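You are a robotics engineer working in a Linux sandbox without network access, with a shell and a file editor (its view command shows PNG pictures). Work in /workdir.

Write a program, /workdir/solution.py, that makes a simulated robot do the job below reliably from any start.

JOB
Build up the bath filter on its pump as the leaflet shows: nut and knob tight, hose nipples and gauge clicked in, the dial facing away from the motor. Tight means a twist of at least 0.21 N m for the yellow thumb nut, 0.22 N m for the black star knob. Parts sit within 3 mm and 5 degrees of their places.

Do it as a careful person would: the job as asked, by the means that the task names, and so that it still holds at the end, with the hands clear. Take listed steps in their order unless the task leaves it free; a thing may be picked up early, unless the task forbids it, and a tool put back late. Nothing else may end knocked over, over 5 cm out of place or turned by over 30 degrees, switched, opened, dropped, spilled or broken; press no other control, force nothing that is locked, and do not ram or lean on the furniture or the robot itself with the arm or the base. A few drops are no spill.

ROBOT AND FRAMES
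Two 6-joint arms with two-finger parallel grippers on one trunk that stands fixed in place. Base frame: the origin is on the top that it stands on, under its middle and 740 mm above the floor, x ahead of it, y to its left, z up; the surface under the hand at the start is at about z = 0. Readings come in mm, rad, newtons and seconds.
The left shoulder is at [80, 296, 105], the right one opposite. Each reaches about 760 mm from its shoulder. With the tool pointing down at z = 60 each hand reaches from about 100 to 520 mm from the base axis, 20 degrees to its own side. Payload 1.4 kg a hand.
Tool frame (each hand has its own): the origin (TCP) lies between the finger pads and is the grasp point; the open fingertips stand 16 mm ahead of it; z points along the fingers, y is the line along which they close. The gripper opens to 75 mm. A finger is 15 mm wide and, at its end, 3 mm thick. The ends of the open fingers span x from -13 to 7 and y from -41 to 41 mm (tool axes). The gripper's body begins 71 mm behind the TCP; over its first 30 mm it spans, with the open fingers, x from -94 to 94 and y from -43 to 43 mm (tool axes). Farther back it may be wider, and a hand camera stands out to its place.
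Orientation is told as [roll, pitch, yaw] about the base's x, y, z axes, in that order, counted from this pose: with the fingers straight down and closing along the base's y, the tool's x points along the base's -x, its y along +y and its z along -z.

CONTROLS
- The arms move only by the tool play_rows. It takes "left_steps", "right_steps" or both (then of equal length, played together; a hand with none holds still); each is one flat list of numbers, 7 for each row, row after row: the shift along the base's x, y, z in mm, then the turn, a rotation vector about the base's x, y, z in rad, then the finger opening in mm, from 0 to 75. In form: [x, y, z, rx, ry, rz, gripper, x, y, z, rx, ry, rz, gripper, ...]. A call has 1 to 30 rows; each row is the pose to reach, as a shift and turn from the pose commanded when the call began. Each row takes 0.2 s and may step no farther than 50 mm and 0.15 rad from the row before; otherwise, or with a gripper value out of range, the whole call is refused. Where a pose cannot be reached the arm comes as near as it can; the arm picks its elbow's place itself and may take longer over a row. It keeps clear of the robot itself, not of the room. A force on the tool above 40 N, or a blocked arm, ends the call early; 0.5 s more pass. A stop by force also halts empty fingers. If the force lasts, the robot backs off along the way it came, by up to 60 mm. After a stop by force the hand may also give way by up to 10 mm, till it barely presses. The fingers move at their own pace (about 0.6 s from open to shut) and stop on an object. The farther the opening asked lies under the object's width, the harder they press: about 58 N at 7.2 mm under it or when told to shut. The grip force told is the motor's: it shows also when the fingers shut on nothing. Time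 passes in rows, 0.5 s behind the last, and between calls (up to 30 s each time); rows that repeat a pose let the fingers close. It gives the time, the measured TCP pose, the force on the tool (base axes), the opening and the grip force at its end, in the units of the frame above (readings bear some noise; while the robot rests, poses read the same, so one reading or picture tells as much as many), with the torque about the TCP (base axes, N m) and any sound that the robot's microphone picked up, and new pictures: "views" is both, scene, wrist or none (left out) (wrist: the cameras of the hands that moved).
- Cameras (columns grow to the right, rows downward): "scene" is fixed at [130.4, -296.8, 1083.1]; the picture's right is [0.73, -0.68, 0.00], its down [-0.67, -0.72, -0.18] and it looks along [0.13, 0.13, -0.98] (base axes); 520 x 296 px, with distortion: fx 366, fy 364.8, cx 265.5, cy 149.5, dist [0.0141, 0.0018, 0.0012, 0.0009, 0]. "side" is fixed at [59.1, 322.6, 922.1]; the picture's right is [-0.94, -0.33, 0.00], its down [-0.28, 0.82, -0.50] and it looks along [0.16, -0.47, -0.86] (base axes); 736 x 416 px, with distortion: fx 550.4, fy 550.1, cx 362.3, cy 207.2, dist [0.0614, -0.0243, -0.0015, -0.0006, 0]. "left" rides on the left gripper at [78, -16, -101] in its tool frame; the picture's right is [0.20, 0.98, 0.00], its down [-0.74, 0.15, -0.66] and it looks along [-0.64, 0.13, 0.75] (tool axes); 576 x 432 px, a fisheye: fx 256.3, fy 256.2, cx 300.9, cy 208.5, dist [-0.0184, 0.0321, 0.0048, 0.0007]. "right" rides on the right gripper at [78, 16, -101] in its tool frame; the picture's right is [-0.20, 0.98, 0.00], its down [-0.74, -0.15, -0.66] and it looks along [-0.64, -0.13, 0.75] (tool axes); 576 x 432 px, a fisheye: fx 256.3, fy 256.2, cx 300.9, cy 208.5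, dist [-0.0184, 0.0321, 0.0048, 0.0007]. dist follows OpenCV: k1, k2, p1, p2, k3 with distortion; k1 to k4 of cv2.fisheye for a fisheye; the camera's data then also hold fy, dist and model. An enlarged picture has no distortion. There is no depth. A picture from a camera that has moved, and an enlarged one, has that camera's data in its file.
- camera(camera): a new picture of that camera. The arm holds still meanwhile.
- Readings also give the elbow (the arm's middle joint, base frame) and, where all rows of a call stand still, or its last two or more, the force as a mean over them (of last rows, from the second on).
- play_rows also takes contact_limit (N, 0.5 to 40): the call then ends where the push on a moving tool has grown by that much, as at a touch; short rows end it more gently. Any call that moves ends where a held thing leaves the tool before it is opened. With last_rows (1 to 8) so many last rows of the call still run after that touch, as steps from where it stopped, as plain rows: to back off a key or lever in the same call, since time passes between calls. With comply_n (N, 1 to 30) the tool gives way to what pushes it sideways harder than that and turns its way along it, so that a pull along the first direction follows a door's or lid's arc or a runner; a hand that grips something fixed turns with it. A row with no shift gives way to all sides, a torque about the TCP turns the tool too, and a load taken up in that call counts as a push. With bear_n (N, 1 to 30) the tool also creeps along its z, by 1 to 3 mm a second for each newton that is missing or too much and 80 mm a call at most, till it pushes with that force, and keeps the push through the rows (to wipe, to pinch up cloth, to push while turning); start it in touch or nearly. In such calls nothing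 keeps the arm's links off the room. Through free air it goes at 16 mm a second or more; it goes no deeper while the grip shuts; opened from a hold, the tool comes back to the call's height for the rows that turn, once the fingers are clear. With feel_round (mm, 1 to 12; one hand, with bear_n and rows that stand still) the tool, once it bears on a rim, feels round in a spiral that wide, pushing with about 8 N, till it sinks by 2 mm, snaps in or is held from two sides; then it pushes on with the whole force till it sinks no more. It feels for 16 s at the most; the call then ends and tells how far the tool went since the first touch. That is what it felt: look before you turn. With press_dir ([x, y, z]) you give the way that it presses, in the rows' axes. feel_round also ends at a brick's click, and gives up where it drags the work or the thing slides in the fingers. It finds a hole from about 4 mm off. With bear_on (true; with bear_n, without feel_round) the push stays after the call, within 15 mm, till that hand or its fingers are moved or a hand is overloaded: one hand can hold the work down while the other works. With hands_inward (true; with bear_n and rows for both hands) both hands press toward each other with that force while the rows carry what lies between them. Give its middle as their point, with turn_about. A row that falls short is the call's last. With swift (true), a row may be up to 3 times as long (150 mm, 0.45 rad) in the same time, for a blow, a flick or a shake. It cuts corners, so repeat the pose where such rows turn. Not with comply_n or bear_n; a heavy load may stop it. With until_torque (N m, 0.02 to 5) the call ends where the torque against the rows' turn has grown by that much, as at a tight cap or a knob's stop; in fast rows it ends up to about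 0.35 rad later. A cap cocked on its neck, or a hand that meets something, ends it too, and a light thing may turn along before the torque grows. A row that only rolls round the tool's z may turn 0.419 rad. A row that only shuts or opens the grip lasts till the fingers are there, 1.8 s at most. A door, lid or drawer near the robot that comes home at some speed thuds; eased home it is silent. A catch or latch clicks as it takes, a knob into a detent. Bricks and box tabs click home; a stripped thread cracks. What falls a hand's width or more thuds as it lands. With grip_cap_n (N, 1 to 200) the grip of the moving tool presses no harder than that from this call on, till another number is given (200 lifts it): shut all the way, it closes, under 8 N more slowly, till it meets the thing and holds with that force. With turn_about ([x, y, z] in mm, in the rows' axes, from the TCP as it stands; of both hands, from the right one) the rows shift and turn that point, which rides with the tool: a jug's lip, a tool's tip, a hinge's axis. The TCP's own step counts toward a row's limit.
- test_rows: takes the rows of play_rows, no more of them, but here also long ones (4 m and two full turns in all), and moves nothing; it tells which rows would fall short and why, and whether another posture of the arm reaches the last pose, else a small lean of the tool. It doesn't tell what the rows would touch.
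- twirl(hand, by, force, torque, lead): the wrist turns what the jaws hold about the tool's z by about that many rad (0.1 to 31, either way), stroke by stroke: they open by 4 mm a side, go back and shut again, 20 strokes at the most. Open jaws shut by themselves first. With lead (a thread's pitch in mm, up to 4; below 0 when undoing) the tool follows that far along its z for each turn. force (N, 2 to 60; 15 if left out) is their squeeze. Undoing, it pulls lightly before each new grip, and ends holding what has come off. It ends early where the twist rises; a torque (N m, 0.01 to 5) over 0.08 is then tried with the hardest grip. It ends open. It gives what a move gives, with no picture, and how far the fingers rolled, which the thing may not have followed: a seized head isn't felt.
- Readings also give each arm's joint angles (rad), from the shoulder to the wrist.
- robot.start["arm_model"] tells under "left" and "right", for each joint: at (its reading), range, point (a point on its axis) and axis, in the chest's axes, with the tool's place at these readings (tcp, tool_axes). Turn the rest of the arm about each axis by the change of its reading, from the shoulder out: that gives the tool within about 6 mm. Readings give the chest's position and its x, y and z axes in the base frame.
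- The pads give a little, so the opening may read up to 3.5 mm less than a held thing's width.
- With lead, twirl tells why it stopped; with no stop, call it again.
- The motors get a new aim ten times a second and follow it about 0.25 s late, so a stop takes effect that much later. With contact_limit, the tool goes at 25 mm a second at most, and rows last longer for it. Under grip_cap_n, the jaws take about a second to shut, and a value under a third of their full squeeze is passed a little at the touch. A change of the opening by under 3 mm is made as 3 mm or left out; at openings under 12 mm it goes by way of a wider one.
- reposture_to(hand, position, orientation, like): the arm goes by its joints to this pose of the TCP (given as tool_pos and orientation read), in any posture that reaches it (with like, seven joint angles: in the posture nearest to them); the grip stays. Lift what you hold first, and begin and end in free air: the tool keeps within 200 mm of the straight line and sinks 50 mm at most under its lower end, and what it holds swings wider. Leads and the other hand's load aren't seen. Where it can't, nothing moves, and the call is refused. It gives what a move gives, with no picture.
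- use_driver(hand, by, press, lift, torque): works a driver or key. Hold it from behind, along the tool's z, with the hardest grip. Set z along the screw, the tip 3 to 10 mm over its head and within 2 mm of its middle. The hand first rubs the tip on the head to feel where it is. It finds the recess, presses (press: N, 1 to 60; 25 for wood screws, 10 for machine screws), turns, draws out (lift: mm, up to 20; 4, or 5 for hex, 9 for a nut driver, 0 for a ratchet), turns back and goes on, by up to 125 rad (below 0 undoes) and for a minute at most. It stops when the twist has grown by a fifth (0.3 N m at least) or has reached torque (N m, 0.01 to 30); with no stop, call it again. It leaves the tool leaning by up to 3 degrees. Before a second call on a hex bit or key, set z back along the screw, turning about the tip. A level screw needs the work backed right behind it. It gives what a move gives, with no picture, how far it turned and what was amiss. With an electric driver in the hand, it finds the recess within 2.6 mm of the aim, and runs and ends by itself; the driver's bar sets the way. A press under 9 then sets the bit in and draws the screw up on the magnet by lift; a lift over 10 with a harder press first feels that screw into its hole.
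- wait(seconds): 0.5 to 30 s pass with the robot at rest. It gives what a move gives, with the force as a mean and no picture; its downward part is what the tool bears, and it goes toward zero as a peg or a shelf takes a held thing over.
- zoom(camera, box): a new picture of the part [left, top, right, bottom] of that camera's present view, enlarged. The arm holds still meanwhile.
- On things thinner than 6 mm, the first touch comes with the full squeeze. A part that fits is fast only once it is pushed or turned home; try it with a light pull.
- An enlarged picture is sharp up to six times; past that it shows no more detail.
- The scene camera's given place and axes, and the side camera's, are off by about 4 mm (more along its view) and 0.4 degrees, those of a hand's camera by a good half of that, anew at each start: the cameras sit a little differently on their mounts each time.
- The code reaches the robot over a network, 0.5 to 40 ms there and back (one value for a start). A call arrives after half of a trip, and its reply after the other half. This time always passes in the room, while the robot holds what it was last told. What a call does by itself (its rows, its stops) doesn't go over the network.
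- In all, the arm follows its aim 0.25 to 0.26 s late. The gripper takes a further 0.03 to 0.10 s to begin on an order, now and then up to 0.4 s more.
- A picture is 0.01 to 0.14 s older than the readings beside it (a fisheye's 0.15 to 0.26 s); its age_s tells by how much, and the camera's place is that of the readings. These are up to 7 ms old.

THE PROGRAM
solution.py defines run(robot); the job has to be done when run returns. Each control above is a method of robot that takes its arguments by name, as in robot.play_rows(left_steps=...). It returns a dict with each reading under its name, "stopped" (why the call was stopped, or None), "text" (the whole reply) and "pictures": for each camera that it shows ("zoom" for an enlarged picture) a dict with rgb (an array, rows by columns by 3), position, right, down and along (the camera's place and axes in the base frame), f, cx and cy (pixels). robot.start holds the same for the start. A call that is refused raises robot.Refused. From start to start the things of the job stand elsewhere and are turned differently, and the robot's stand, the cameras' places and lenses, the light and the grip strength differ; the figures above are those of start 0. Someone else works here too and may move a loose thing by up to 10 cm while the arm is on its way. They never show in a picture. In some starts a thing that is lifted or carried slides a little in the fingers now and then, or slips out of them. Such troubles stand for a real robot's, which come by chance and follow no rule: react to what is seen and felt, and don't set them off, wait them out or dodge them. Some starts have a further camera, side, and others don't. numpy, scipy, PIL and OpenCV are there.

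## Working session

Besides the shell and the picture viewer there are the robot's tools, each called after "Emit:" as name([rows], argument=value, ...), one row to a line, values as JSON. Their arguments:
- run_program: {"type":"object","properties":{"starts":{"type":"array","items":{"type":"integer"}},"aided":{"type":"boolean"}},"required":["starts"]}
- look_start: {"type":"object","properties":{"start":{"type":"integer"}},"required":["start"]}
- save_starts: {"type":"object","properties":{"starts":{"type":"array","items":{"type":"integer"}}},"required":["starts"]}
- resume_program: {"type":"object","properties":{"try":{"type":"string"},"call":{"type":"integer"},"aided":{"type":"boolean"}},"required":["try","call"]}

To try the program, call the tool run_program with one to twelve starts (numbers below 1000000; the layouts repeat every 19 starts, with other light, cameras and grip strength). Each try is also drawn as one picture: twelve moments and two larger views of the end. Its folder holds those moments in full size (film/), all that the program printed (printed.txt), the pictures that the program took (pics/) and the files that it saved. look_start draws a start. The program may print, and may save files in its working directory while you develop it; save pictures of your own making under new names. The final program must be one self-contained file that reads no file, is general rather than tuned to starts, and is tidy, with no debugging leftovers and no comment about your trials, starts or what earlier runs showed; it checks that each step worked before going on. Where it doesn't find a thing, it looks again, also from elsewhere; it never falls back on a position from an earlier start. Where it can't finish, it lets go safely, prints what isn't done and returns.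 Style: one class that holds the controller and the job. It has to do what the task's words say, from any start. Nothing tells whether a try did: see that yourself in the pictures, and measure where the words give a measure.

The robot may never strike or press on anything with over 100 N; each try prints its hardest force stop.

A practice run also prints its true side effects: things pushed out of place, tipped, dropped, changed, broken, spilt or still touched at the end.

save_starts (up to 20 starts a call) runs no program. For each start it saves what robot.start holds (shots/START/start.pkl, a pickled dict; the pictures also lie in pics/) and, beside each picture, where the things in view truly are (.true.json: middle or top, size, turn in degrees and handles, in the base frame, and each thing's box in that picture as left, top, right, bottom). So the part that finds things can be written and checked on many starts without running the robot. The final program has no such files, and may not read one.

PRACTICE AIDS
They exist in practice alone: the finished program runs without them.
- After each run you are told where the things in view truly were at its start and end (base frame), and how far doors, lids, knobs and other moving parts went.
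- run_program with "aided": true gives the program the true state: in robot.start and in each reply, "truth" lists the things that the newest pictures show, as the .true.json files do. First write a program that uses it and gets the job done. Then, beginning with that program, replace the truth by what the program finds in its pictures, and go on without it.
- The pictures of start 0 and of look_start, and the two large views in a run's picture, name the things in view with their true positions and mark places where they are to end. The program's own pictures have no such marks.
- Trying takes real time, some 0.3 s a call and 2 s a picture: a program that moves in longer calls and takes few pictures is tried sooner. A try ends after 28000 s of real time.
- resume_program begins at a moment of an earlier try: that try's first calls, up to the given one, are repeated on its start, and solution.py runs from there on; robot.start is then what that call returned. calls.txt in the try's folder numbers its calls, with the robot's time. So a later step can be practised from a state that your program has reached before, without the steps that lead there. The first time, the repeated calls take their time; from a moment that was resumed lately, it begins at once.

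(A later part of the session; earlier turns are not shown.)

```bash
cd /workdir; cat dev/p6_plan.py dev/p7_survey.py
```

```text
    # Planning

    def plan_hold(self, hand, frame, way, rises, solids, turns=TURNS, extra=0.0):
        """The cost and the turn about the vertical at which a part is easiest to hold over a place."""
        runs = [[holding(frame, way.grip, turn, rise) for rise in rises] for turn in turns]
        cost, best = self.easiest(hand, runs, self.probes(hand, way.gape), solids, extra)
        return cost, turns[best]

    def plan_pick(self, hand, kind, frame, way, solids):
        return self.plan_hold(hand, frame, way, (0, hover(kind)), solids, (0.0,) if kind in FITTINGS else TURNS)

    def plan_fit(self, hand, step, way, solids):
        lowest = max(76 - step.seat[2], 0) if step.kind == "disc" else 0
        turns = FINE_TURNS if step.kind in FITTINGS else TURNS
        return self.plan_hold(hand, self.pump @ pose(step.seat), way, (lowest, entry(step) + 14), solids, turns,
                              np.abs(turns - np.pi) * (step.kind == "gauge"))

    def spots(self, part, centre):
        """Free places on the bench for a part, those near a point first."""
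        places = np.array([(x, y, 0) for x in range(40, 620, 30) for y in range(-690, 691, 30)], float)
        solids = packed(stand_solids(self.foot) + bench_solids(self.pump)[1:] + pump_solids(self.pump)
                        + ([] if self.leaflet is None else leaflet_solids(self.leaflet))
                        + [solid for other in self.loose() if other is not part
                           for solid in shape_solids(other.kind, other.pose)])
        room = np.array([gaps(solids, np.r_[place + 8 * UP, SIZE[part.kind]][None]).min() for place in places])
        on_bench = (np.abs(carry(invert(self.pump), places)[:, :2]) < (400, 540)).all(1)
        merit = np.linalg.norm(places - centre, axis=1) - 3 * np.minimum(room, 45)
        return [places[k] for k in np.argsort(merit) if room[k] > 15 and on_bench[k]]

    def takes(self, part, frame, options):
        """The plans to take a part at a place, the cheapest first, from options of (cost, hand, grasp)."""
        solids, plans = {hand: self.solids(hand, part, folded=True) for hand in HANDS}, []
        for cost, hand, way in options:
            more, turn = self.plan_pick(hand, part.kind, frame, way, solids[hand])
            if more < np.inf:
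                plans.append(SimpleNamespace(cost=cost + more, part=part, hand=hand, way=way, turn=turn, spot=None))
        return sorted(plans, key=lambda each: each.cost)

    def ferries(self, part, ways, onward, headings):
        """Plans to lay a part down at a place from which one of the `onward` options can take it."""
        picks = self.takes(part, levelled(part), [(3.0, hand, way) for hand in HANDS for way in ways])[:8]
        solids, plans = {hand: self.solids(hand, part, folded=True) for hand in HANDS}, []
        foot = self.foot[min(onward, key=lambda each: each[0])[1]]
        reach = 520 if picks and picks[0].way.lean > 45 else 370
        for count, place in enumerate(self.spots(part, foot + reach * unit((middle(part) - foot) * (1, 1, 0)))[:50]):
            if not picks or count >= 6 and len(plans) >= 4:
                break
            for turn in headings if part.kind in FITTINGS else (0,):
                spot = resting(part.kind, *place[:2], bearing(place - foot) + turn * DEG)
                for then in self.takes(part, spot, onward)[:1]:
                    for pick in picks:
                        cost = self.plan_pick(pick.hand, part.kind, spot, pick.way, solids[pick.hand])[0]
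                        if cost < np.inf:
                            plans.append(SimpleNamespace(**vars(pick) | {"cost": pick.cost + cost + then.cost,
                                                                         "spot": spot}))
        return plans

    def plan(self, step, parts):
        """Which part to take, and how; with a `spot` where it first has to be laid down anew."""
        kind = step.kind
        fits = [(self.plan_fit(hand, step, way, self.solids(hand, folded=True))[0], hand, way)
                for hand in HANDS for way in TO_FIT[kind]]
        fits = [each for each in fits if each[0] < np.inf]
        if not fits:
            raise RuntimeError(f"no arm can get to the place of the {step.name}")
        least, fitter, _ = min(fits, key=lambda each: each[0])
        plans = [plan for part in parts for plan in self.takes(part, levelled(part), fits)]
        relay = [(least + 20, fitter, way) for way in TO_CARRY[kind][::2]]
        for enough, ways, onward, headings in ((10, TO_CARRY[kind], fits, (0, -35, 35, -70, 70)),
                                               (22, TO_FREE[kind], fits, (0, -35, 35, -70, 70)),
                                               (99, TO_CARRY[kind] + TO_FREE[kind], relay, range(0, 360, 30))):
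            if not any(plan.cost < least + enough for plan in plans):
                plans += [plan for part in parts for plan in self.ferries(part, ways, onward, headings)]
        if not plans:
            raise RuntimeError(f"no hand can take the {step.name} where it lies")
        return min(plans, key=lambda each: each.cost)

    def plan_turn(self, step, part, wanted):
        """How to take hold of a part that stands in its place, and how much of a wanted turn that allows."""
        seat, count = carry(self.pump, step.seat), round(abs(wanted) / (5 * DEG))
        yaws = bearing(part.pose[:3, 0]) + np.copysign(5 * DEG, wanted) * np.arange(72)
        shortfall = np.arange(count, -1, -1) * (1.0 if step.kind == "gauge" else 0.4)
        shortfall[:min(count, 3)] = np.inf
        plans = []
        for hand in HANDS:
            solids = self.solids(hand, part, folded=True)
            for rank, (width, tips, lean, starts) in enumerate(TO_TURN[step.kind]):
                by_rim, probes = starts == (0, 180), self.probes(hand, width + 10)
                if by_rim and count < 3:
                    continue
                costs = np.array([self.easiest(hand, [[pinch(seat, seat[2] + tips + rise, yaw, lean * DEG)
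                                                       for rise in (0, 12)]], probes, solids)[0] for yaw in yaws])
                for start in np.array(starts or range(0, 360, 5)) // 5:
                    along = np.maximum.accumulate(np.roll(costs, -start)[:count + 1]) + shortfall
                    plans.append(SimpleNamespace(
                        cost=along.min() + 0.5 * rank + 2 * (hand not in self.calibrated), hand=hand,
                        width=width, tips=tips, lean=lean * DEG, yaw=yaws[start],
                        turn=wanted * along.argmin() / count if count else wanted,
                        last=along.argmin() == count and not by_rim))
        best = min(plans, key=lambda each: each.cost)
        if best.cost == np.inf:
            raise RuntimeError(f"no hand can get at the {step.name} in its place")
        return best

    # Surveying the bench

    def rest(self, hand, swing=0.0):
        """The tool's pose with the arm folded over its foot, swung away from the other arm."""
        return forward(self.base[hand], np.r_[swing * np.sign(self.foot[hand][1]), RESTING])[0]

    def fold(self, hand, swing=0.0):
        miss = step_between(self.tool(hand), self.rest(hand, swing))
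        if np.linalg.norm(miss[:3]) > 25 or np.linalg.norm(miss[3:]) > 0.15:
            self.travel(hand, self.rest(hand, swing))

    def rise(self, hand):
        """Takes the hand up and back from where it starts, before anything is known of the bench."""
        tool = self.tool(hand)
        out = unit((tool[:3, 3] - self.foot[hand]) * (1, 1, 0))
        self.play(hand, [swung(shifted(tool, 70 * UP - 25 * out), tool[:3, 3] + 70 * UP, 0.3 * np.cross(out, UP))])
        self.fold(hand)

    def overview(self):
        """Enlarged pictures from the fixed camera that together show the bench within the arms' reach."""
        lens = self.lens["scene"]
        whole = np.array(lens["size"], float)
        spots = np.array([(x, y, 0) for x in range(-180, 830, 40) for y in range(-1000, 1001, 40)], float)
        spots = spots[np.min([np.linalg.norm(spots - foot, axis=1) for foot in self.foot.values()], 0) < 730]
        pixels = project(lens, camera_pose(lens), spots)
        low, high = np.clip(pixels.min(0), 0, whole), np.clip(pixels.max(0), 0, whole)
        tile = whole * min(1.25 * lens["f"] / lens["position"][2], 0.5)
        counts = np.ceil((high - low) / (0.93 * tile)).astype(int)
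        shots = []
        for left in np.linspace(low[0], high[0] - tile[0], counts[0]):
            for top in np.linspace(low[1], high[1] - tile[1], counts[1]):
                box = np.clip([(left, top), (left, top) + tile], 0, whole)
                if ((pixels > box[0]) & (pixels < box[1])).all(1).any():
                    picture = self.call("zoom", camera="scene", box=box.ravel().tolist())["pictures"]["zoom"]
                    shots.append((picture, self.scene_error @ camera_pose(picture)))
        return plan_view(shots, (-200, -900), (850, 900))

    def barred(self, view):
        """Where no loose part can be seen in a view straight down."""
        marks = SimpleNamespace(lens=view.lens, camera=view.camera, hidden=np.ones_like(view.hidden))
        corners = project(view.lens, view.camera, carry(self.pump, BENCH))
        cv2.fillConvexPoly(marks.hidden, corners.astype(np.int32), 0)
        solids = pump_solids(self.pump)[:2] + bench_solids(self.pump)[3:] + stand_solids(self.foot)
        solids += [] if self.leaflet is None else leaflet_solids(self.leaflet)
        solids += [solid for part in self.parts if part.fitted for solid in shape_solids(part.kind, part.pose)]
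        cover(marks, [solid_corners(solid) for solid in solids], 0)
        for hand in HANDS:
            tool, points, _ = forward(self.base[hand], self.joints(hand))
            probes = self.probes(hand, OPEN)
            for *centre, radius in np.vstack([link_probes(points), np.c_[carry(tool, probes[:, :3]), probes[:, 3]]]):
                depth = view.camera[2, 3] - centre[2]
                if depth > radius + 20:
                    pixel = project(view.lens, view.camera, centre)[0].astype(int)
                    cv2.circle(marks.hidden, tuple(pixel), int(max(radius, 6) * view.lens["f"] / depth), 1, -1)
        return marks.hidden | view.hidden

    def loose(self):
        return [part for part in self.parts if not part.fitted and not any(part is load for load in self.load.values())]

    def note(self, view):
        """Takes in what a view straight down shows of the pump, the leaflet and the loose parts."""
        colour_maps(view)
        if self.pump is None:
            self.pump = find_pump(view)
            if self.pump is None:
                return
        if self.leaflet is None:
            self.leaflet = find_leaflet(view, self.pump)
        barred = self.barred(view)
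        room = cv2.distanceTransform(1 - barred, cv2.DIST_L2, 3) * PLAN_STEP
        seen = find_parts(view, barred)
        for part in seen:
            part.score *= 0.7 ** sum(part.kind == other.kind and apart(part, other) < 15 for other in self.refuted)
        loose = self.loose()
        seen += [part for part in loose
                 if sample(room, project(view.lens, view.camera, middle(part)))[0] < SIZE[part.kind]]
        self.parts = [part for part in self.parts if not any(part is other for other in loose)]
        for part in sorted(seen, key=lambda part: -part.score):
            needed = any((step.kind, step.tint) == (part.kind, part.tint) and self.candidates(step)[1]
                         for step in self.steps)
            if part.score > (0.4 if needed else 0.6) and all(apart(part, other) > 20 for other in self.loose()):
                self.parts.append(part)

    def candidates(self, step, least=0.0):
        """The likeliest parts with the look of this step's part, and how many more there should be."""
        look = step.kind, step.tint
        wanted = sum((each.kind, each.tint) == look for each in self.steps)
        alike = [part for part in self.loose() if (part.kind, part.tint) == look and part.score > least]
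        alike = sorted(alike, key=lambda part: -part.score)[:wanted]
        return alike, wanted - len(alike)

    def views(self):
        """Views of the bench: from the fixed camera with the arms out of its way in turn, then from the hands."""
        for swing in (0.0, 0.9, -0.9):
            for hand in HANDS:
                if self.crowding(hand, [self.rest(hand, swing)], self.probes(hand, OPEN), self.solids(hand)) < 1:
                    self.fold(hand, swing)
            yield self.overview()
        for hand in HANDS:
            for swing in np.array([0.0, -0.8, 0.8, -1.6, 1.6]) + bearing(self.pump[:3, 3] - self.foot[hand]):
                tool = pose(self.foot[hand] + 250 * heading(swing) + 215 * UP, tool_axes(swing, 25 * DEG))
                self.use(hand)
                if self.easiest(hand, [[tool]], self.probes(hand, OPEN), self.solids(hand))[0] < 8:
                    self.travel(hand, tool, OPEN)
                    yield self.glance(hand)

    def glance(self, hand):
        """What a hand's camera sees of the bench, as a view straight down."""
        picture, camera = self.call("camera", camera=hand)["pictures"][hand], self.camera(hand)
        own = make_view(picture, camera)
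        cover(own, [carry(self.tool(hand), hull) for hull in hand_hulls(self.width(hand))])
        view = plan_view([(picture, camera)], camera[:2, 3] - 400, camera[:2, 3] + 400)
        mask = plan_view([(picture | {"rgb": np.dstack([255 * own.hidden] * 3)}, camera)],
                         camera[:2, 3] - 400, camera[:2, 3] + 400)
        view.hidden |= mask.lens["rgb"][..., 0] > 0
        return view

    def survey(self):
        """Finds the pump, the leaflet and as many of the parts as the fixed camera can show."""
        self.note(self.overview())
        for hand in HANDS:
            self.rise(hand)
        for _, view in zip(range(3), self.views()):
            self.note(view)
            if self.pump is None:
                raise RuntimeError("the pump is not to be seen")
            if not any(self.candidates(step, 0.62)[1] for step in self.steps):
                break

    def locate(self, step):
        """The parts that may serve for a step, searched for where they aren't known."""
        views = self.views()
        while True:
            alike, missing = self.candidates(step)
            if alike and not (missing and step.tint == "light"):
                break
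            view = next(views, None)
            if view is None:
                raise RuntimeError(f"the {step.name} is not to be seen")
            self.note(view)
        if step.tint == "light":
            return [max(alike, key=lambda part: part.tone[2])]
        return [part for part in alike if part.score > 0.8 * alike[0].score]

    def use(self, hand):
        """Folds the other arm away and, the first time, learns this arm's errors from looks at the pump."""
        self.fold(HANDS[hand == "left"])
        if hand in self.calibrated:
            return
        outward, looks = bearing(self.pump[:3, 3] - self.foot[hand]), 0
        options = [(back, lean, share) for back, lean in ((40, 25), (100, 30), (170, 38), (260, 45), (360, 50))
                   for share in (1, 0.5, 0.2)]
        for turn in (0.2, -0.7, 1.1, -0.3, 0.6):
            runs = [[pose(self.pump[:3, 3] + 210 * UP - back * heading(outward + share * turn),
                          tool_axes(outward + share * turn, lean * DEG))] for back, lean, share in options]
            cost, best = self.easiest(hand, runs, self.probes(hand, OPEN), self.solids(hand),
                                      [back / 60 + 4 * (1 - share) for back, _, share in options])
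            if cost < np.inf and looks < 3:
                self.travel(hand, runs[best][0], OPEN)
                if not looks:
                    self.see_fingers(hand)
                looks += self.see_pump(hand) is not None
        self.calibrated.add(hand)
```

```bash
cd /workdir; cat dev/p8_handle.py dev/p9_job.py; cat tools/devrun.py tools/replay.py tools/ed.py tools/lib.py
```

```text
    # Handling the parts

    def refute(self, part):
        self.refuted.append(part)
        self.parts = [other for other in self.parts if other is not part]

    def pick(self, plan):
        """Takes a part from the bench. False where a closer look calls for another plan."""
        hand, part, way = plan.hand, plan.part, plan.way

        def target(rise):
            return holding(levelled(part), way.grip, plan.turn, rise)

        high = hover(part.kind)
        self.use(hand)
        self.travel(hand, target(high), way.gape)
        for doubt, rise in ((6, high - 21), (1, 0)):
            if not self.see_loose(hand, part, doubt):
                self.refute(part)
                raise RuntimeError(f"the {part.kind} is not where it was")
            part.score = 1.0
            if self.easiest(hand, [[target(0)]], self.probes(hand, way.gape), self.solids(hand, part))[0] == np.inf:
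                return False
            if self.settle(hand, target(rise), pace=15):
                raise RuntimeError(f"the hand met something on its way down to the {part.kind}")
        self.grip(hand, 0, grip_cap_n=SQUEEZE[part.kind])
        part.grip, part.width, part.gape = invert(self.tool(hand)) @ part.pose, way.width, way.gape
        part.grip[1, 3] -= carry(part.grip, UP * way.at)[1]
        part.way, part.taken, self.load[hand] = way, part.grip, part
        self.check_hold(hand)
        self.play(hand, [shifted(self.tool(hand), 25 * UP)], pace=15)
        self.check_hold(hand)
        return True

    def check_hold(self, hand):
        if not self.holds(hand):
            raise RuntimeError(f"the {self.load[hand].kind} is not held")

    def let_go(self, hand, rise):
        part = self.load[hand]
        part.pose = self.tool(hand) @ part.grip
        self.grip(hand, part.gape)
        self.load[hand] = None
        self.play(hand, [shifted(self.tool(hand), UP * rise)], pace=20, still=2)

    def put_down(self, hand, spot):
        part = self.load[hand]
        cost, turn = self.plan_pick(hand, part.kind, spot, part, self.solids(hand))
        if cost == np.inf:
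            raise RuntimeError(f"the {part.kind} cannot be laid down as it is held")
        self.travel(hand, holding(spot, part.grip, turn, 25))
        self.check_hold(hand)
        self.settle(hand, holding(spot, part.grip, turn, 0.8), 2.0, 2, pace=10)
        self.let_go(hand, hover(part.kind))
        part.pose = spot

    def fetch(self, step):
        """Gets a step's part into the hand that can fit it, and gives that hand."""
        for _ in range(6):
            plan = self.plan(step, self.locate(step))
            if self.pick(plan):
                if plan.spot is None:
                    return plan.hand
                self.put_down(plan.hand, plan.spot)
        raise RuntimeError(f"the {step.name} cannot be taken up")

    def aim(self, hand, step):
        """Brings the held part just over the rod or its port. Gives its seat as seen from there, and its turn."""
        part = self.load[hand]
        cost, turn = self.plan_fit(hand, step, part, self.solids(hand))
        if cost == np.inf:
            raise RuntimeError(f"the {step.name} cannot be fitted as it is held")
        self.travel(hand, holding(self.pump @ pose(step.seat), part.grip, turn, entry(step) + 14))
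        for tolerance in (0.0, 1.4, 1.8, 2.2, 2.6, 3.0):
            self.check_hold(hand)
            seat, seen = self.see_seat(hand, step), self.see_load(hand)
            target = holding(seat, part.grip, turn, entry(step))
            miss = step_between(self.tool(hand) @ part.grip, target @ part.grip)
            if seen and np.linalg.norm(miss * (1, 1, 0.3, 25, 25, 0)) < tolerance:
                return seat, turn
            self.settle(hand, target, tries=2)
        raise RuntimeError(f"the {step.name} cannot be lined up")

    def lower(self, hand, step, seat, turn):
        """Lowers the held part over the rod, as far as it goes or the hand can follow. False where it catches."""
        part, solids = self.load[hand], self.solids(hand)
        probes = self.probes(hand, part.gape)
        targets = (holding(seat, part.grip, turn, rise) for rise in np.arange(LOOSE[step.kind], entry(step), 2))
        target = next((each for each in targets if self.easiest(hand, [[each]], probes, solids)[0] < np.inf), None)
        if target is None:
            return False
        stopped = self.play(hand, [target], pace=6, still=2, contact_limit=20)
        self.check_hold(hand)
        return not stopped and self.tool(hand)[2, 3] < target[2, 3] + 3.5

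    def insert(self, hand, step, seat, turn):
        """Sets the held fitting's plug loosely into its port. False where it stands on the rim."""
        target, lag = holding(seat, self.load[hand].grip, turn, LOOSE[step.kind]), np.zeros(6)
        for _ in range(2):
            stopped = self.play(hand, [target], pace=3, still=2)
            miss = step_between(self.tool(hand), target)
            lag += miss
            if stopped or miss[2] > -2.5:
                break
        if not stopped:
            self.play(hand, [nudged(self.tool(hand), -0.7 * lag)], pace=6)
        self.check_hold(hand)
        return miss[2] > -5

    def set_in(self, step):
        """Fetches a step's part and lets it go on the rod or in its port."""
        hand = self.fetch(step)
        part, self.clicked = self.load[hand], False
        for offset in ((0, 0), (0, 0), (1.3, 0), (-1.3, 0), (0, 1.3), (0, -1.3)):
            seat, turn = self.aim(hand, step)
            if (self.insert if step.kind in FITTINGS else self.lower)(hand, step, seat @ pose((*offset, 0)), turn):
                break
            self.play(hand, [holding(seat, part.grip, turn, entry(step) + 6)], pace=10)
        else:
            raise RuntimeError(f"the {step.name} does not go onto its place")
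        top = entry(step) + 8 - (self.tool(hand) @ part.grip)[2, 3] + seat[2, 3]
        self.let_go(hand, max(top, 25))
        part.fitted = True
        expected = (0, -8) if step.kind == "disc" and step.seat[2] > 60 else (LOOSE[step.kind] - 1.5,)
        rise = self.see_standing(hand, part, self.see_seat(hand, step), expected)
        if rise is None or rise < -4 or rise > LOOSE[step.kind] + 4:
            self.refute(part)
            raise RuntimeError(f"the {step.name} is not in its place")
        return part

    # Screwing and pushing home

    @staticmethod
    def over(seat, plan, turn, rise):
        """The tool's pose on a standing part, some way into the planned turn."""
        return pinch(seat[:3, 3], seat[2, 3] + plan.tips + rise, plan.yaw + turn, plan.lean)

    def sweep(self, seat, plan, start, end, **options):
        """Swings the tool about the part's axis from one (turn, rise) to another."""
        count = int(abs(end[0] - start[0]) / 0.135) + 2
        return self.play(plan.hand, [self.over(seat, plan, *each) for each in np.linspace(start, end, count)[1:]],
                         **options)

    def straddle(self, step, part, plan):
        """Brings the open fingers round a standing part. Gives its seat as seen from there and its height over it."""
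        hand, seat = plan.hand, self.pump @ pose(step.seat)
        rise, facing = part.pose[2, 3] - seat[2, 3], bearing(part.pose[:3, 0])
        self.use(hand)
        self.travel(hand, self.over(seat, plan, 0, rise + 24), plan.width + 10)
        seat = self.see_seat(hand, step)
        rise = self.see_standing(hand, part, seat, (rise,))
        if rise is None:
            raise RuntimeError(f"the {step.name} is not seen in its place")
        if step.kind == "gauge":
            plan.yaw += wrapped(bearing(part.pose[:3, 0]) - facing)
        if self.settle(hand, self.over(seat, plan, 0, rise), pace=10):
            raise RuntimeError(f"the hand met something on its way down to the {step.name}")
        return seat, rise

    def screw(self, step, part):
        """Screws a nut or knob down, stroke by stroke, till it stops at its seat, and then tightens it."""
        plan = self.plan_turn(step, part, -140 * DEG)
        hand, width, stops = plan.hand, plan.width, 0
        seat, rise = self.straddle(step, part, plan)
        for stroke in range(1, int(60 / max(abs(plan.turn), 0.5))):
            self.grip(hand, 0, grip_cap_n=32)
            if abs(self.width(hand) - width) > 5:
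                raise RuntimeError(f"the {step.name} is not between the fingers")
            sunk = max(rise + PITCH[step.kind] * plan.turn / (2 * np.pi), 0)
            options = {"until_torque": 0.45, "spin": 0.035} if stops else {"until_torque": 0.3}
            stopped = self.sweep(seat, plan, (0, rise - 0.5), (plan.turn, sunk - 0.5), still=2, **options)
            turned = wrapped(bearing(self.tool(hand)[:3, 1]) - np.pi / 2 - plan.yaw - plan.turn / 2) + plan.turn / 2
            stops, rise = (stops + 1, rise) if stopped else (0, sunk)
            self.grip(hand, width + 10)
            self.sweep(seat, plan, (turned, rise), (0, rise), still=2)
            if stopped or stroke % 5 == 0:
                seat = self.see_seat(hand, step)
                seen = self.see_standing(hand, part, seat, (rise,))
                rise = rise if seen is None else max(seen, 0)
            if stops >= 2 and rise < 1.6:
                self.play(hand, [shifted(self.tool(hand), 25 * UP)], pace=15)
                return
            if stops >= 4:
                break
            if size(step_between(self.tool(hand), self.over(seat, plan, 0, rise))) > 2.5:
                self.settle(hand, self.over(seat, plan, 0, rise), tries=1)
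        raise RuntimeError(f"the {step.name} does not screw down")

    def askew(self, step, part):
        """The turn that a fitting still needs: the gauge's dial has to face away from the motor."""
        return wrapped(bearing(-self.pump[:3, 0]) - bearing(part.pose[:3, 0])) if step.kind == "gauge" else 0.0

    def push_home(self, step, part):
        """Takes a fitting anew from above, turns it where it has to face a way, and pushes till it clicks."""
        for _ in range(7):
            if self.clicked and abs(self.askew(step, part)) < 3.5 * DEG:
                return
            plan = self.plan_turn(step, part, self.askew(step, part))
            hand, last = plan.hand, plan.last
            seat, rise = self.straddle(step, part, plan)
            turn = self.askew(step, part) if last else plan.turn
            self.grip(hand, 0, grip_cap_n=55)
            if turn:
                self.sweep(seat, plan, (0, rise), (turn, rise), spin=0.09)
                self.settle(hand, self.over(seat, plan, turn, rise), 1.5, 2)
                part.pose = swung(part.pose, seat[:3, 3], UP * turn)
            for force in (24, 30) if last else ():
                if not self.clicked:
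                    self.play(hand, [self.tool(hand)], still=12, bear_n=force, press_dir=[0, 0, -1])
            self.grip(hand, plan.width + 10)
            self.play(hand, [shifted(self.tool(hand), 26 * UP)], pace=15, still=2)
            if self.see_standing(hand, part, self.see_seat(hand, step), (0 if last else rise,)) is None:
                raise RuntimeError(f"the {step.name} is not seen in its place")
        raise RuntimeError(f"the {step.name} does not click in")

    # The job

    def recover(self):
        """Lays down what is held, gets the arms out of the way and looks the bench over anew."""
        for hand in HANDS:
            part = self.load[hand]
            if part is not None and not self.holds(hand):
                self.load[hand] = None
                self.parts = [other for other in self.parts if other is not part]
            if self.load[hand] is None and self.state[hand + "_finger_force"] > 3:
                self.grip(hand, self.width(hand) + 10)
            if self.tool(hand)[2, 3] < 200:
                self.play(hand, [shifted(self.tool(hand), 20 * UP)], pace=15)
            if self.load[hand] is not None:
                self.lay_aside(hand)
            self.fold(hand)
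        self.note(self.overview())

    def lay_aside(self, hand):
        part, solids = self.load[hand], self.solids(hand)
        part.grip = part.taken = part.way.grip
        for place in self.spots(part, self.foot[hand] + (340, 0, 0))[:60]:
            for turn in range(0, 360, 30) if part.kind in FITTINGS else (0,):
                spot = resting(part.kind, *place[:2], bearing(place - self.foot[hand]) + turn * DEG)
                if self.plan_pick(hand, part.kind, spot, part, solids)[0] < 8:
                    return self.put_down(hand, spot)
        raise RuntimeError(f"there is no place to lay the {part.kind} down")

    def do(self, step):
        """Does one step of the leaflet, anew where something goes wrong."""
        part = None
        for left in range(5, -1, -1):
            try:
                if left < 5:
                    self.recover()
                part = part or self.set_in(step)
                if step.kind in PITCH:
                    self.screw(step, part)
                elif step.kind in FITTINGS:
                    self.push_home(step, part)
                return
            except (RuntimeError, self.robot.Refused) as trouble:
                print(f"{step.name}: {trouble}")
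                if not left:
                    raise

    def build(self):
        try:
            self.survey()
            while self.steps:
                self.do(self.steps[0])
                self.steps.pop(0)
        except (RuntimeError, self.robot.Refused) as trouble:
            print(f"Not done: {', '.join(step.name for step in self.steps)} ({trouble})")
        for hand in HANDS:
            try:
                if self.load[hand] is not None:
                    self.lay_aside(hand)
                self.fold(hand)
            except (RuntimeError, self.robot.Refused) as trouble:
                print(f"The {hand} arm is not put away: {trouble}")


def run(robot):
    Builder(robot).build()
"""Development wrapper: logging, overlays and checkpoints around the job code."""
import os,sys,pickle,time,json
os.environ.setdefault('OMP_NUM_THREADS','1')
sys.path.insert(0,'/workdir/tools')
import lib
from lib import *
import builtins
_V=[None]
def print(*a,**k):
    if PROXY[0] is None: return builtins.print(*a,**k)
    if _V[0] is None: _V[0]=open('v.txt','a',buffering=1)
    builtins.print(*a,file=_V[0])
def say(*a):
    builtins.print(*a)
    if PROXY[0] is not None: print('!!',*a)
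lib.print=say
class Proxy:
    def __init__(s,robot): s.r=robot; s.start=robot.start; s.Refused=robot.Refused; s.n=0; s.log=[]; s.truth=robot.start.get('truth'); s.verbose=False; s.spent={}
    def __getattr__(s,name):
        def f(**k):
            t=time.time(); r=getattr(s.r,name)(**k); s.n+=1; c=s.spent.setdefault(name,[0,0]); c[0]+=1; c[1]+=time.time()-t
            if r.get('truth') is not None: s.truth=r['truth']
            s.log.append((s.n,name,k,{a:b for a,b in r.items() if a not in('pictures',)}))
            if r.get('stopped'): print(f'   [{s.n}] STOP',r['stopped'])
            for l in r['text'].split('\n'):
                if any(w in l.lower() for w in('sound','click','thud','crack','heard','short')): print(f'   [{s.n}] TEXT',l)
            return r
        return f
FITS=[]; PROXY=[None]
_fit=lib.fit
def logged_fit(view,edges_of,guess,spread,search=0.0,reach=2.5):
    f=_fit(view,edges_of,guess,spread,search,reach); who=sys._getframe(1).f_code.co_name
    if who in('<genexpr>','<listcomp>'): who=sys._getframe(2).f_code.co_name
    if who in('find_pump','sleeve_pose') or PROXY[0] is None: return f
    n=PROXY[0].n; k=len(FITS)
    loc=sys._getframe(1).f_locals; part=loc.get('part'); nm=getattr(part,'kind','')
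    print(f'   [{n}] fit{k} {who} {nm} step',f.step[:3],np.degrees(f.step[3:]),'sup %.2f n %d sur %.1f'%(f.support,f.count,f.surprise))
    FITS.append(dict(n=n,who=who,name=nm,kind=getattr(part,'kind',''),lens={a:b for a,b in view.lens.items() if a!='rgb'},camera=view.camera,hidden=np.packbits(view.hidden),guess=guess,spread=spread,search=search,reach=reach,pose=f.pose,support=f.support,width=PROXY[0].b.width(view.hand) if hasattr(view,'hand') else 0))
    rgb=view.lens['rgb']; im=overlay(view.lens,view.camera,[(edges_of,f.pose,(0,255,0))],gain=float(np.clip(110/rgb.mean(),1,2.2)),view=view)
    cs,_=cv2.findContours(view.hidden,cv2.RETR_LIST,cv2.CHAIN_APPROX_SIMPLE); cv2.drawContours(im,cs,-1,(255,0,255),1)
    cv2.putText(im,f'{who} {nm} {f.support:.2f}',(4,im.shape[0]-8),0,.6,(0,255,255),2)
    cv2.imwrite(f'f{k:03d}.jpg',im)
    if not os.path.exists(f'r{n:04d}.npy'): pass
    return f
lib.fit=fit=logged_fit
def begin(robot,resume=None):
    p=Proxy(robot); PROXY[0]=p
    if resume:
        d=pickle.load(open(resume,'rb')); b=Builder.__new__(Builder); b.__dict__.update(d['b']); b.robot=p; p.n=d['n']
        b.state.update({k:v for k,v in robot.start.items() if k!='pictures'})
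    else: b=Builder(p)
    p.b=b
    return b,p
def checkpoint(b,tag=''):
    p=b.robot; pickle.dump(dict(n=p.n,b={k:v for k,v in b.__dict__.items() if k not in('robot','survey')}),open(f'cp{p.n}.pkl','wb'))
    print(f'== checkpoint {p.n} t={b.state["t"]} {tag}')
def finish(b):
    pickle.dump(dict(fits=FITS,log=b.robot.log),open('log.pkl','wb'))
    for h in HANDS:
        e=b.errors[b.unknowns(h)]; print('errors',h,np.degrees(e[:9]),e[9:12],np.degrees(e[12:15]),'base',e[15:18],np.degrees(e[18:]))
    print('scene_error',b.scene_error[:2,3],'pump',None if b.pump is None else b.pump[:2,3])
    print('time',{k:(v[0],round(v[1])) for k,v in b.robot.spent.items()},'cpu %d'%time.process_time())
NAMES={'blue filter grid':('blue grid','disc'),'white filter disc':('white disc','disc'),'black carbon disc':('carbon disc','disc'),'steel press plate':('steel plate','disc'),'clear filter sleeve':('sleeve','sleeve'),'grey filter lid':('lid','lid'),'yellow thumb nut':('nut','nut'),'black star knob':('knob','knob'),'red hose nipple':('red nipple','nipple'),'blue hose nipple':('blue nipple','nipple'),'pressure gauge':('gauge','gauge')}
def truth_things(start):
    import glob
    T={}
    for f in glob.glob(f'/workdir/shots/{start}/pics/*.true.json'):
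        for t in json.load(open(f))['things']: T[(t['name'],tuple(t['centre']))]=t
    return list(T.values())
def truth_pose(t):
    name,kind=NAMES[t['name']]; c=t['centre']
    if kind in('nipple','gauge'):
        return flat_pose(c[0],c[1],9.7 if kind=='nipple' else 10,(t['yaw']-90)*DEG)@pose(axes=rotation([0,np.pi/2,0]))@pose((0,0,-27 if kind=='nipple' else -33.4))
    return flat_pose(c[0],c[1],0,0)
def use_truth(b,start):
    for t in truth_things(start):
        if t['name'] in NAMES:
            name,kind=NAMES[t['name']]; b.parts.append(SimpleNamespace(name=name,kind=kind,tint=TINT[name],pose=truth_pose(t),fitted=False,score=1.0,tone=np.array([0,0,name=='white disc'])))
        c=t['centre']
        if t['name']=='fittings holder': b.pump=flat_pose(c[0],c[1],0,(t['yaw']+90)*DEG)@pose((5,355,0))
        if t['name']=='filter leaflet': b.leaflet=flat_pose(c[0],c[1],0,(t['yaw']+90)*DEG)@pose((-97,0,0))
def report(b,h,tag=''):
    s=b.state; print(f'  {tag} t={s["t"]} tool',b.tool(h)[:3,3],'F',s[h+'_force'],'T',s[h+'_wrist_torque'],'w',s[h+'_grip_width'],s[h+'_finger_force'])

TINT={'blue grid':'blue','white disc':'light','carbon disc':'dark','steel plate':'light','sleeve':'clear','lid':'light','nut':'yellow','knob':'dark','red nipple':'red','blue nipple':'blue','gauge':'dark'}
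def inventory(b):
    print('pump',b.pump[:2,3],round(np.degrees(bearing(b.pump[:3,0]))),'leaflet',b.leaflet is not None)
    print('parts',' | '.join('%s %s %d,%d %.2f'%(q.tint,q.kind,*middle(q)[:2],q.score)+(' h%d'%np.degrees(bearing(-q.pose[:3,2])) if q.kind in FITTINGS else '') for q in b.loose()))
_plan=Builder.plan
def logged_plan(self,step,parts):
    t=time.time(); p=_plan(self,step,parts)
    print('PLAN',step.name,middle(p.part)[:2],p.hand,'lean',p.way.lean,'cost %.1f'%p.cost,'' if p.spot is None else 'via %s'%carry(p.spot,UP*MIDDLE[step.kind])[:2],'(%.1fs)'%(time.time()-t))
    return p
Builder.plan=logged_plan

def traced(name):
    f=getattr(Builder,name)
    def g(self,*a,**k):
        r=f(self,*a,**k)
        print('  [%d] t=%.0f %s ->'%(getattr(self.robot,'n',0),self.state['t'],name),*[('%.2f'%x if isinstance(x,float) else x) for x in (r if isinstance(r,tuple) else [r]) if not isinstance(x,(np.ndarray,SimpleNamespace))],
              *( ['%s lean %.0f turn %.0f cost %.1f'%(r.hand,r.lean/DEG,r.turn/DEG,r.cost)] if name=='plan_turn' else []))
        return r
    setattr(Builder,name,g)
for _n in('pick','lower','insert','see_standing','plan_turn','straddle','put_down','recover','screw','push_home','aim'): traced(_n)
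_do=Builder.do
def logged_do(self,step):
    checkpoint(self,step.name); _do(self,step)
Builder.do=logged_do
_note=Builder.note
def logged_note(self,view):
    _note(self,view); inventory(self) if self.pump is not None else None
    cv2.imwrite('plan%d.jpg'%self.robot.n,view.lens['rgb'][...,::-1]) if PROXY[0] is not None else None
Builder.note=logged_note
def whole(robot,resume=None):
    import traceback
    b,p=begin(robot,resume); t0=time.time()
    if resume: b.survey=lambda:None
    try: b.build()
    except Exception: say(traceback.format_exc()[-900:])
    b.__dict__.pop('survey',None)
    finish(b); say('left:',len(b.steps),'real %d s'%(time.time()-t0))
import sys,glob,re; sys.path.insert(0,'/workdir/tools')
from mock import *
from PIL import Image
def views(r):
    L=pickle.load(open(f'/workdir/runs/{r}/log.pkl','rb')); log={}; st={}
    for n,name,k,rep in L['log']: st=st|rep; log[n]=(name,k,st)
    key=lambda d:(tuple(np.round(d['position'],1)),d['cx'],d['cy'],d['f'])
    idx={key(json.load(open(j))):j[:-4]+'png' for j in glob.glob(f'/workdir/runs/{r}/pics/*zoom.json')}
    for i,f in enumerate(L['fits']):
        g=[idx[key(f['lens'])]] if key(f['lens']) in idx else []
        if not g: continue
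        pic=dict(f['lens'],rgb=np.array(Image.open(g[0]).convert('RGB')))
        v=make_view(pic,f['camera']); v.hidden=np.unpackbits(f['hidden'])[:v.hidden.size].reshape(v.hidden.shape)
        v.hand=log[f['n']][1]['camera']
        yield i,f,v,log[f['n']][2]
def sub(f,a,b,n=1):
    import glob
    f=glob.glob('/workdir/dev/%s_*.py'%f)[0] if '/' not in f else f
    s=open(f).read(); assert a in s,(f,a)
    if n==1: assert s.count(a)==1,(f,a,s.count(a))
    open(f,'w').write(s.replace(a,b))
def between(f,a,b,new):
    import glob
    f=glob.glob('/workdir/dev/%s_*.py'%f)[0] if '/' not in f else f
    s=open(f).read(); i=s.index(a); j=s.index(b,i) if b else len(s)
    open(f,'w').write(s[:i]+new+s[j:])
import glob, os
_src=''.join(open(f).read() for f in sorted(glob.glob('/workdir/dev/p*.py')))
exec(compile(_src,'/workdir/dev/all.py','exec'))
open('/workdir/dev/all.py','w').write(_src)
np.set_printoptions(precision=2,suppress=True,linewidth=200)
def overlay(pic,camera,items,gain=1.6,scale=1,view=None):
    im=np.clip(pic['rgb'][:,:,::-1]*gain,0,255).astype(np.uint8).copy()
    im=cv2.resize(im,None,fx=scale,fy=scale,interpolation=cv2.INTER_CUBIC)
    v=view or make_view(pic,camera)
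    for edges_of,frame,col in items:
        _,px,_=seen_edges(v,edges_of,frame)
        for p in px: cv2.circle(im,tuple(int(round(x)) for x in ((p+.5)*scale-.5)*8),8,col,-1,cv2.LINE_AA,3)
    return im
```

```bash
cd /workdir/runs; ls | tail -14; cut -c1-170 024_start1/v.txt | sed -n 1,110p
```

```text
023_start11
023_start16
024_start0
024_start1
024_start10
024_start13
024_start15
024_start17
024_start18
024_start3
024_start4
024_start6
024_start8
024_start9
pump [340.71 157.33] 0 leaflet True
parts dark gauge 174,-196 1.09 h79 | blue nipple 326,30 1.05 h-50 | light disc 248,145 0.98 | light disc 339,435 0.98 | light lid 498,-73 0.96 | blue disc 448,572 0.96 | 
pump [340.71 157.33] 0 leaflet True
parts dark gauge 174,-196 1.09 h79 | blue nipple 326,30 1.05 h-50 | light disc 248,145 0.98 | light disc 341,435 0.98 | blue disc 448,572 0.97 | light lid 498,-71 0.97 | 
pump [340.71 157.33] 0 leaflet True
parts dark gauge 174,-196 1.09 h79 | blue nipple 326,30 1.04 h-50 | light disc 248,145 0.99 | light disc 341,435 0.98 | blue disc 248,244 0.97 | light lid 498,-73 0.97 | 
pump [340.71 157.33] 0 leaflet True
parts dark gauge 174,-196 1.09 h79 | blue nipple 326,30 1.05 h-50 | light disc 248,145 0.99 | light disc 339,435 0.98 | blue disc 248,244 0.97 | light lid 498,-73 0.97 | 
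== checkpoint 44 t=54.7 first blue grid
PLAN first blue grid [448.45 572.64] left lean 31 cost 2.5  (2.8s)
   [47] fit0 see_fingers  step [ 1.6   4.38 -1.44] [-0.08 -0.   -0.17] sup 0.97 n 122 sur 2.1
   [48] fit1 see_pump  step [-2.84 -9.26  1.73] [-0.5  -0.73  1.57] sup 0.98 n 257 sur 1.2
   [50] fit2 see_pump  step [-1.06  1.58 -0.88] [ 0.33  0.14 -0.17] sup 0.98 n 247 sur 1.1
   [52] fit3 see_pump  step [-0.54 -1.57  0.39] [-0.05 -0.   -0.13] sup 0.97 n 256 sur 1.6
   [54] fit4 see_loose disc step [ 3.83 -3.5  -1.37] [-1.53 -0.57  1.88] sup 0.48 n 218 sur 2.2
   [57] fit5 see_loose disc step [-2.72 -1.47  2.57] [ 1.5   0.58 -4.7 ] sup 0.93 n 213 sur 6.4
!! first blue grid: the disc is not where it was
pump [334.62 153.56] 0 leaflet True
parts dark gauge 170,-201 1.09 h79 | blue nipple 320,27 1.04 h-50 | light disc 242,140 0.98 | light disc 333,432 0.98 | blue disc 242,240 0.97 | light lid 492,-74 0.97 | 
  [69] t=92 recover -> None
PLAN first blue grid [242.33 240.7 ] left lean 23 cost 2.7  (0.3s)
   [72] fit6 see_loose disc step [-2.96 -1.3   0.12] [0.2  0.06 2.46] sup 0.91 n 220 sur 1.1
   [76] fit7 see_loose disc step [-0.52 -0.27  0.1 ] [ 0.11 -0.01  3.14] sup 0.93 n 219 sur 0.7
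  [81] t=117 pick -> True
   [83] fit8 see_pump  step [-0.94 -1.26 -0.04] [-0.07  0.03 -0.19] sup 0.99 n 256 sur 2.2
   [84] fit9 see_load disc step [-0.12 -0.05  0.66] [ 0.04  0.22 -0.02] sup 0.99 n 169 sur 1.0
   [84] fit10 see_load disc step [-0.18 -0.04  0.74] [ 0.04  0.18 -0.02] sup 0.99 n 169 sur 0.2
   [86] fit11 see_pump  step [-0.71 -0.8   0.03] [-0.08 -0.01 -0.09] sup 0.99 n 256 sur 1.5
   [87] fit12 see_load disc step [-0.12  0.41  0.86] [-0.01  0.26  0.  ] sup 0.99 n 171 sur 1.7
   [87] fit13 see_load disc step [-0.21  0.42  0.99] [-0.    0.21 -0.  ] sup 0.99 n 171 sur 1.1
  [87] t=122 aim -> 5.93
  [88] t=127 lower -> False
   [91] fit14 see_pump  step [-0.01 -0.12  0.  ] [-0.09  0.02  0.01] sup 1.00 n 256 sur 0.6
   [92] fit15 see_load disc step [-0.21  0.59  0.65] [ 0.07  0.34 -0.03] sup 0.98 n 171 sur 1.9
   [92] fit16 see_load disc step [-0.27  0.6   0.73] [ 0.08  0.3  -0.04] sup 0.97 n 171 sur 1.6
   [94] fit17 see_pump  step [0.41 0.41 0.11] [-0.06 -0.02  0.1 ] sup 0.98 n 256 sur 1.1
   [95] fit18 see_load disc step [-0.08  0.23  0.7 ] [ 0.02  0.37 -0.01] sup 0.99 n 169 sur 1.3
   [95] fit19 see_load disc step [-0.14  0.24  0.8 ] [ 0.02  0.33 -0.01] sup 0.99 n 169 sur 0.7
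  [95] t=133 aim -> 5.93
  [96] t=138 lower -> False
   [99] fit20 see_pump  step [ 0.08  0.31 -0.06] [-0.03 -0.01  0.03] sup 0.98 n 256 sur 0.5
   [100] fit21 see_load disc step [-0.19  0.36  0.53] [-0.02  0.34  0.01] sup 0.98 n 170 sur 1.3
   [100] fit22 see_load disc step [-0.24  0.36  0.6 ] [-0.01  0.31  0.  ] sup 0.98 n 170 sur 0.9
   [103] fit23 see_pump  step [0.17 0.86 0.06] [-0.06 -0.02  0.14] sup 0.98 n 256 sur 1.5
   [104] fit24 see_load disc step [-0.11  0.21  0.52] [ 0.01  0.27 -0.01] sup 0.98 n 169 sur 1.0
   [104] fit25 see_load disc step [-0.17  0.22  0.62] [ 0.01  0.23 -0.  ] sup 0.98 n 169 sur 0.6
  [104] t=145 aim -> 5.93
  [105] t=151 lower -> False
   [108] fit26 see_pump  step [-0.16 -0.26 -0.12] [-0.01  0.01 -0.05] sup 0.99 n 256 sur 0.6
   [109] fit27 see_load disc step [-0.41  0.46  0.47] [ 0.03  0.35 -0.02] sup 0.99 n 169 sur 1.6
   [109] fit28 see_load disc step [-0.46  0.47  0.55] [ 0.04  0.31 -0.02] sup 0.99 n 169 sur 1.2
   [112] fit29 see_pump  step [-0.12 -0.68 -0.15] [-0.01 -0.01 -0.03] sup 0.98 n 256 sur 1.0
   [113] fit30 see_load disc step [-0.31  0.1   0.73] [-0.05  0.37  0.02] sup 0.98 n 170 sur 1.3
   [113] fit31 see_load disc step [-0.37  0.11  0.84] [-0.04  0.33  0.02] sup 0.98 n 170 sur 0.4
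  [113] t=158 aim -> 5.93
   [114] STOP stopped in row 19 (left hand): the force on the tool changed by as much as was asked; the commanded pose now lies on the row's line, as far along as the too
  [114] t=163 lower -> False
   [117] fit32 see_pump  step [0.09 0.08 0.06] [-0.01 -0.   -0.01] sup 0.99 n 256 sur 0.2
   [118] fit33 see_load disc step [-0.16  0.57  0.56] [ 0.02  0.28 -0.01] sup 0.97 n 170 sur 1.7
   [118] fit34 see_load disc step [-0.21  0.58  0.64] [ 0.02  0.25 -0.01] sup 0.97 n 170 sur 1.5
   [120] fit35 see_pump  step [-0.11 -0.39  0.06] [-0.   -0.04 -0.03] sup 0.98 n 256 sur 0.6
   [121] fit36 see_load disc step [-0.13 -0.02  0.68] [ 0.01  0.42 -0.  ] sup 0.99 n 169 sur 1.2
   [121] fit37 see_load disc step [-0.2  -0.    0.79] [ 0.    0.38 -0.  ] sup 0.99 n 169 sur 0.2
  [121] t=169 aim -> 5.93
  [122] t=174 lower -> False
   [125] fit38 see_pump  step [ 0.06 -0.36 -0.13] [ 0.02 -0.   -0.06] sup 0.99 n 256 sur 0.7
   [126] fit39 see_load disc step [-0.58  0.1   0.6 ] [ 0.1   0.28 -0.04] sup 0.99 n 170 sur 1.4
   [126] fit40 see_load disc step [-0.67  0.12  0.74] [ 0.1   0.23 -0.04] sup 0.99 n 170 sur 0.5
   [128] fit41 see_pump  step [-0.03  0.16 -0.31] [-0.02 -0.01 -0.  ] sup 1.00 n 256 sur 0.5
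   [129] fit42 see_load disc step [-0.07  0.42  0.99] [-0.04  0.28  0.01] sup 0.99 n 172 sur 1.8
   [129] fit43 see_load disc step [-0.16  0.44  1.12] [-0.03  0.23  0.01] sup 0.99 n 172 sur 1.1
  [129] t=180 aim -> 5.93
  [130] t=185 lower -> False
!! first blue grid: the first blue grid does not go onto its place
  [137] t=198 put_down -> None
pump [334.36 153.41] -1 leaflet True
parts dark gauge 167,-199 1.09 h79 | blue nipple 318,27 1.04 h-50 | light disc 242,140 0.98 | light disc 335,432 0.98 | light lid 491,-76 0.97 | yellow nut 400,-26 0.96 |
  [147] t=201 recover -> None
PLAN first blue grid [442.45 569.64] left lean 31 cost 2.5  (0.3s)
   [149] fit44 see_loose disc step [-3.33 -0.65  0.08] [-0.11  0.05 -1.07] sup 0.53 n 220 sur 0.7
   [153] fit45 see_loose disc step [-3.05 -0.17  2.91] [ 0.83  0.28 -3.92] sup 0.90 n 212 sur 5.2
  [157] t=222 pick -> True
   [160] fit46 see_pump  step [ 0.65 -0.61 -0.24] [-0.04 -0.03  0.26] sup 0.99 n 247 sur 2.1
   [161] fit47 see_load disc step [-1.01  0.07  0.4 ] [ 0.13 -0.47 -0.08] sup 0.95 n 152 sur 1.6
   [161] fit48 see_load disc step [-1.13  0.09  0.56] [ 0.13 -0.53 -0.08] sup 0.95 n 152 sur 0.6
   [164] fit49 see_pump  step [ 0.13 -0.48  0.11] [ 0.04 -0.06 -0.02] sup 0.98 n 256 sur 0.8
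   [165] fit50 see_load disc step [-0.71  0.12  0.35] [ 0.12 -0.37 -0.08] sup 0.98 n 153 sur 1.3
   [165] fit51 see_load disc step [-0.81  0.14  0.49] [ 0.12 -0.42 -0.07] sup 0.99 n 153 sur 0.6
  [165] t=230 aim -> 5.06
  [166] t=236 lower -> True
   [169] fit52 see_pump  step [0.41 0.23 0.01] [-0.01 -0.05  0.1 ] sup 0.97 n 252 sur 0.9
   [170] fit53 see_standing disc step [ 0.69 -0.61 -0.23] [-0.04 -0.13 -0.  ] sup 0.76 n 231 sur 1.3
  [170] t=239 see_standing -> -0.23
== checkpoint 170 t=239.3 white disc
PLAN white disc [335.81 431.94] left lean 31 cost 2.6  (0.3s)
   [172] fit54 see_loose disc step [-3.81 -0.48  0.13] [0.56 0.19 0.26] sup 0.94 n 219 sur 3.2
   [176] fit55 see_loose disc step [-0.27  0.29  0.12] [ 0.45  0.18 -2.03] sup 0.96 n 213 sur 2.7
  [179] t=252 pick -> True
   [181] fit56 see_pump  step [ 0.31  0.08 -0.23] [ 0.   -0.01  0.06] sup 0.99 n 245 sur 0.7
   [182] fit57 see_load disc step [0.42 0.12 0.06] [-0.26  0.3   0.16] sup 0.94 n 154 sur 1.1
   [182] fit58 see_load disc step [0.43 0.11 0.03] [-0.26  0.31  0.16] sup 0.95 n 154 sur 0.9
   [185] fit59 see_pump  step [0.43 0.39 0.21] [-0.07 -0.02  0.16] sup 0.98 n 252 sur 1.4
   [186] fit60 see_load disc step [ 0.7   0.18 -0.25] [-0.25  0.32  0.15] sup 0.95 n 154 sur 1.4
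   [186] fit61 see_load disc step [ 0.76  0.16 -0.34] [-0.26  0.36  0.15] sup 0.95 n 154 sur 0.9
  [186] t=258 aim -> 5.24
  [187] t=263 lower -> True
   [190] fit62 see_pump  step [-0.26 -0.49  0.06] [ 0.02 -0.02 -0.05] sup 0.98 n 243 sur 0.9
   [191] fit63 see_standing disc step [0.69 0.18 0.04] [-0.08 -0.09 -0.  ] sup 0.73 n 230 sur 1.0
   [191] fit64 see_standing disc step [ 0.68 -0.64 -0.35] [-0.06  0.09 -0.  ] sup 0.34 n 230 sur 1.4
  [191] t=266 see_standing -> 0.04
```

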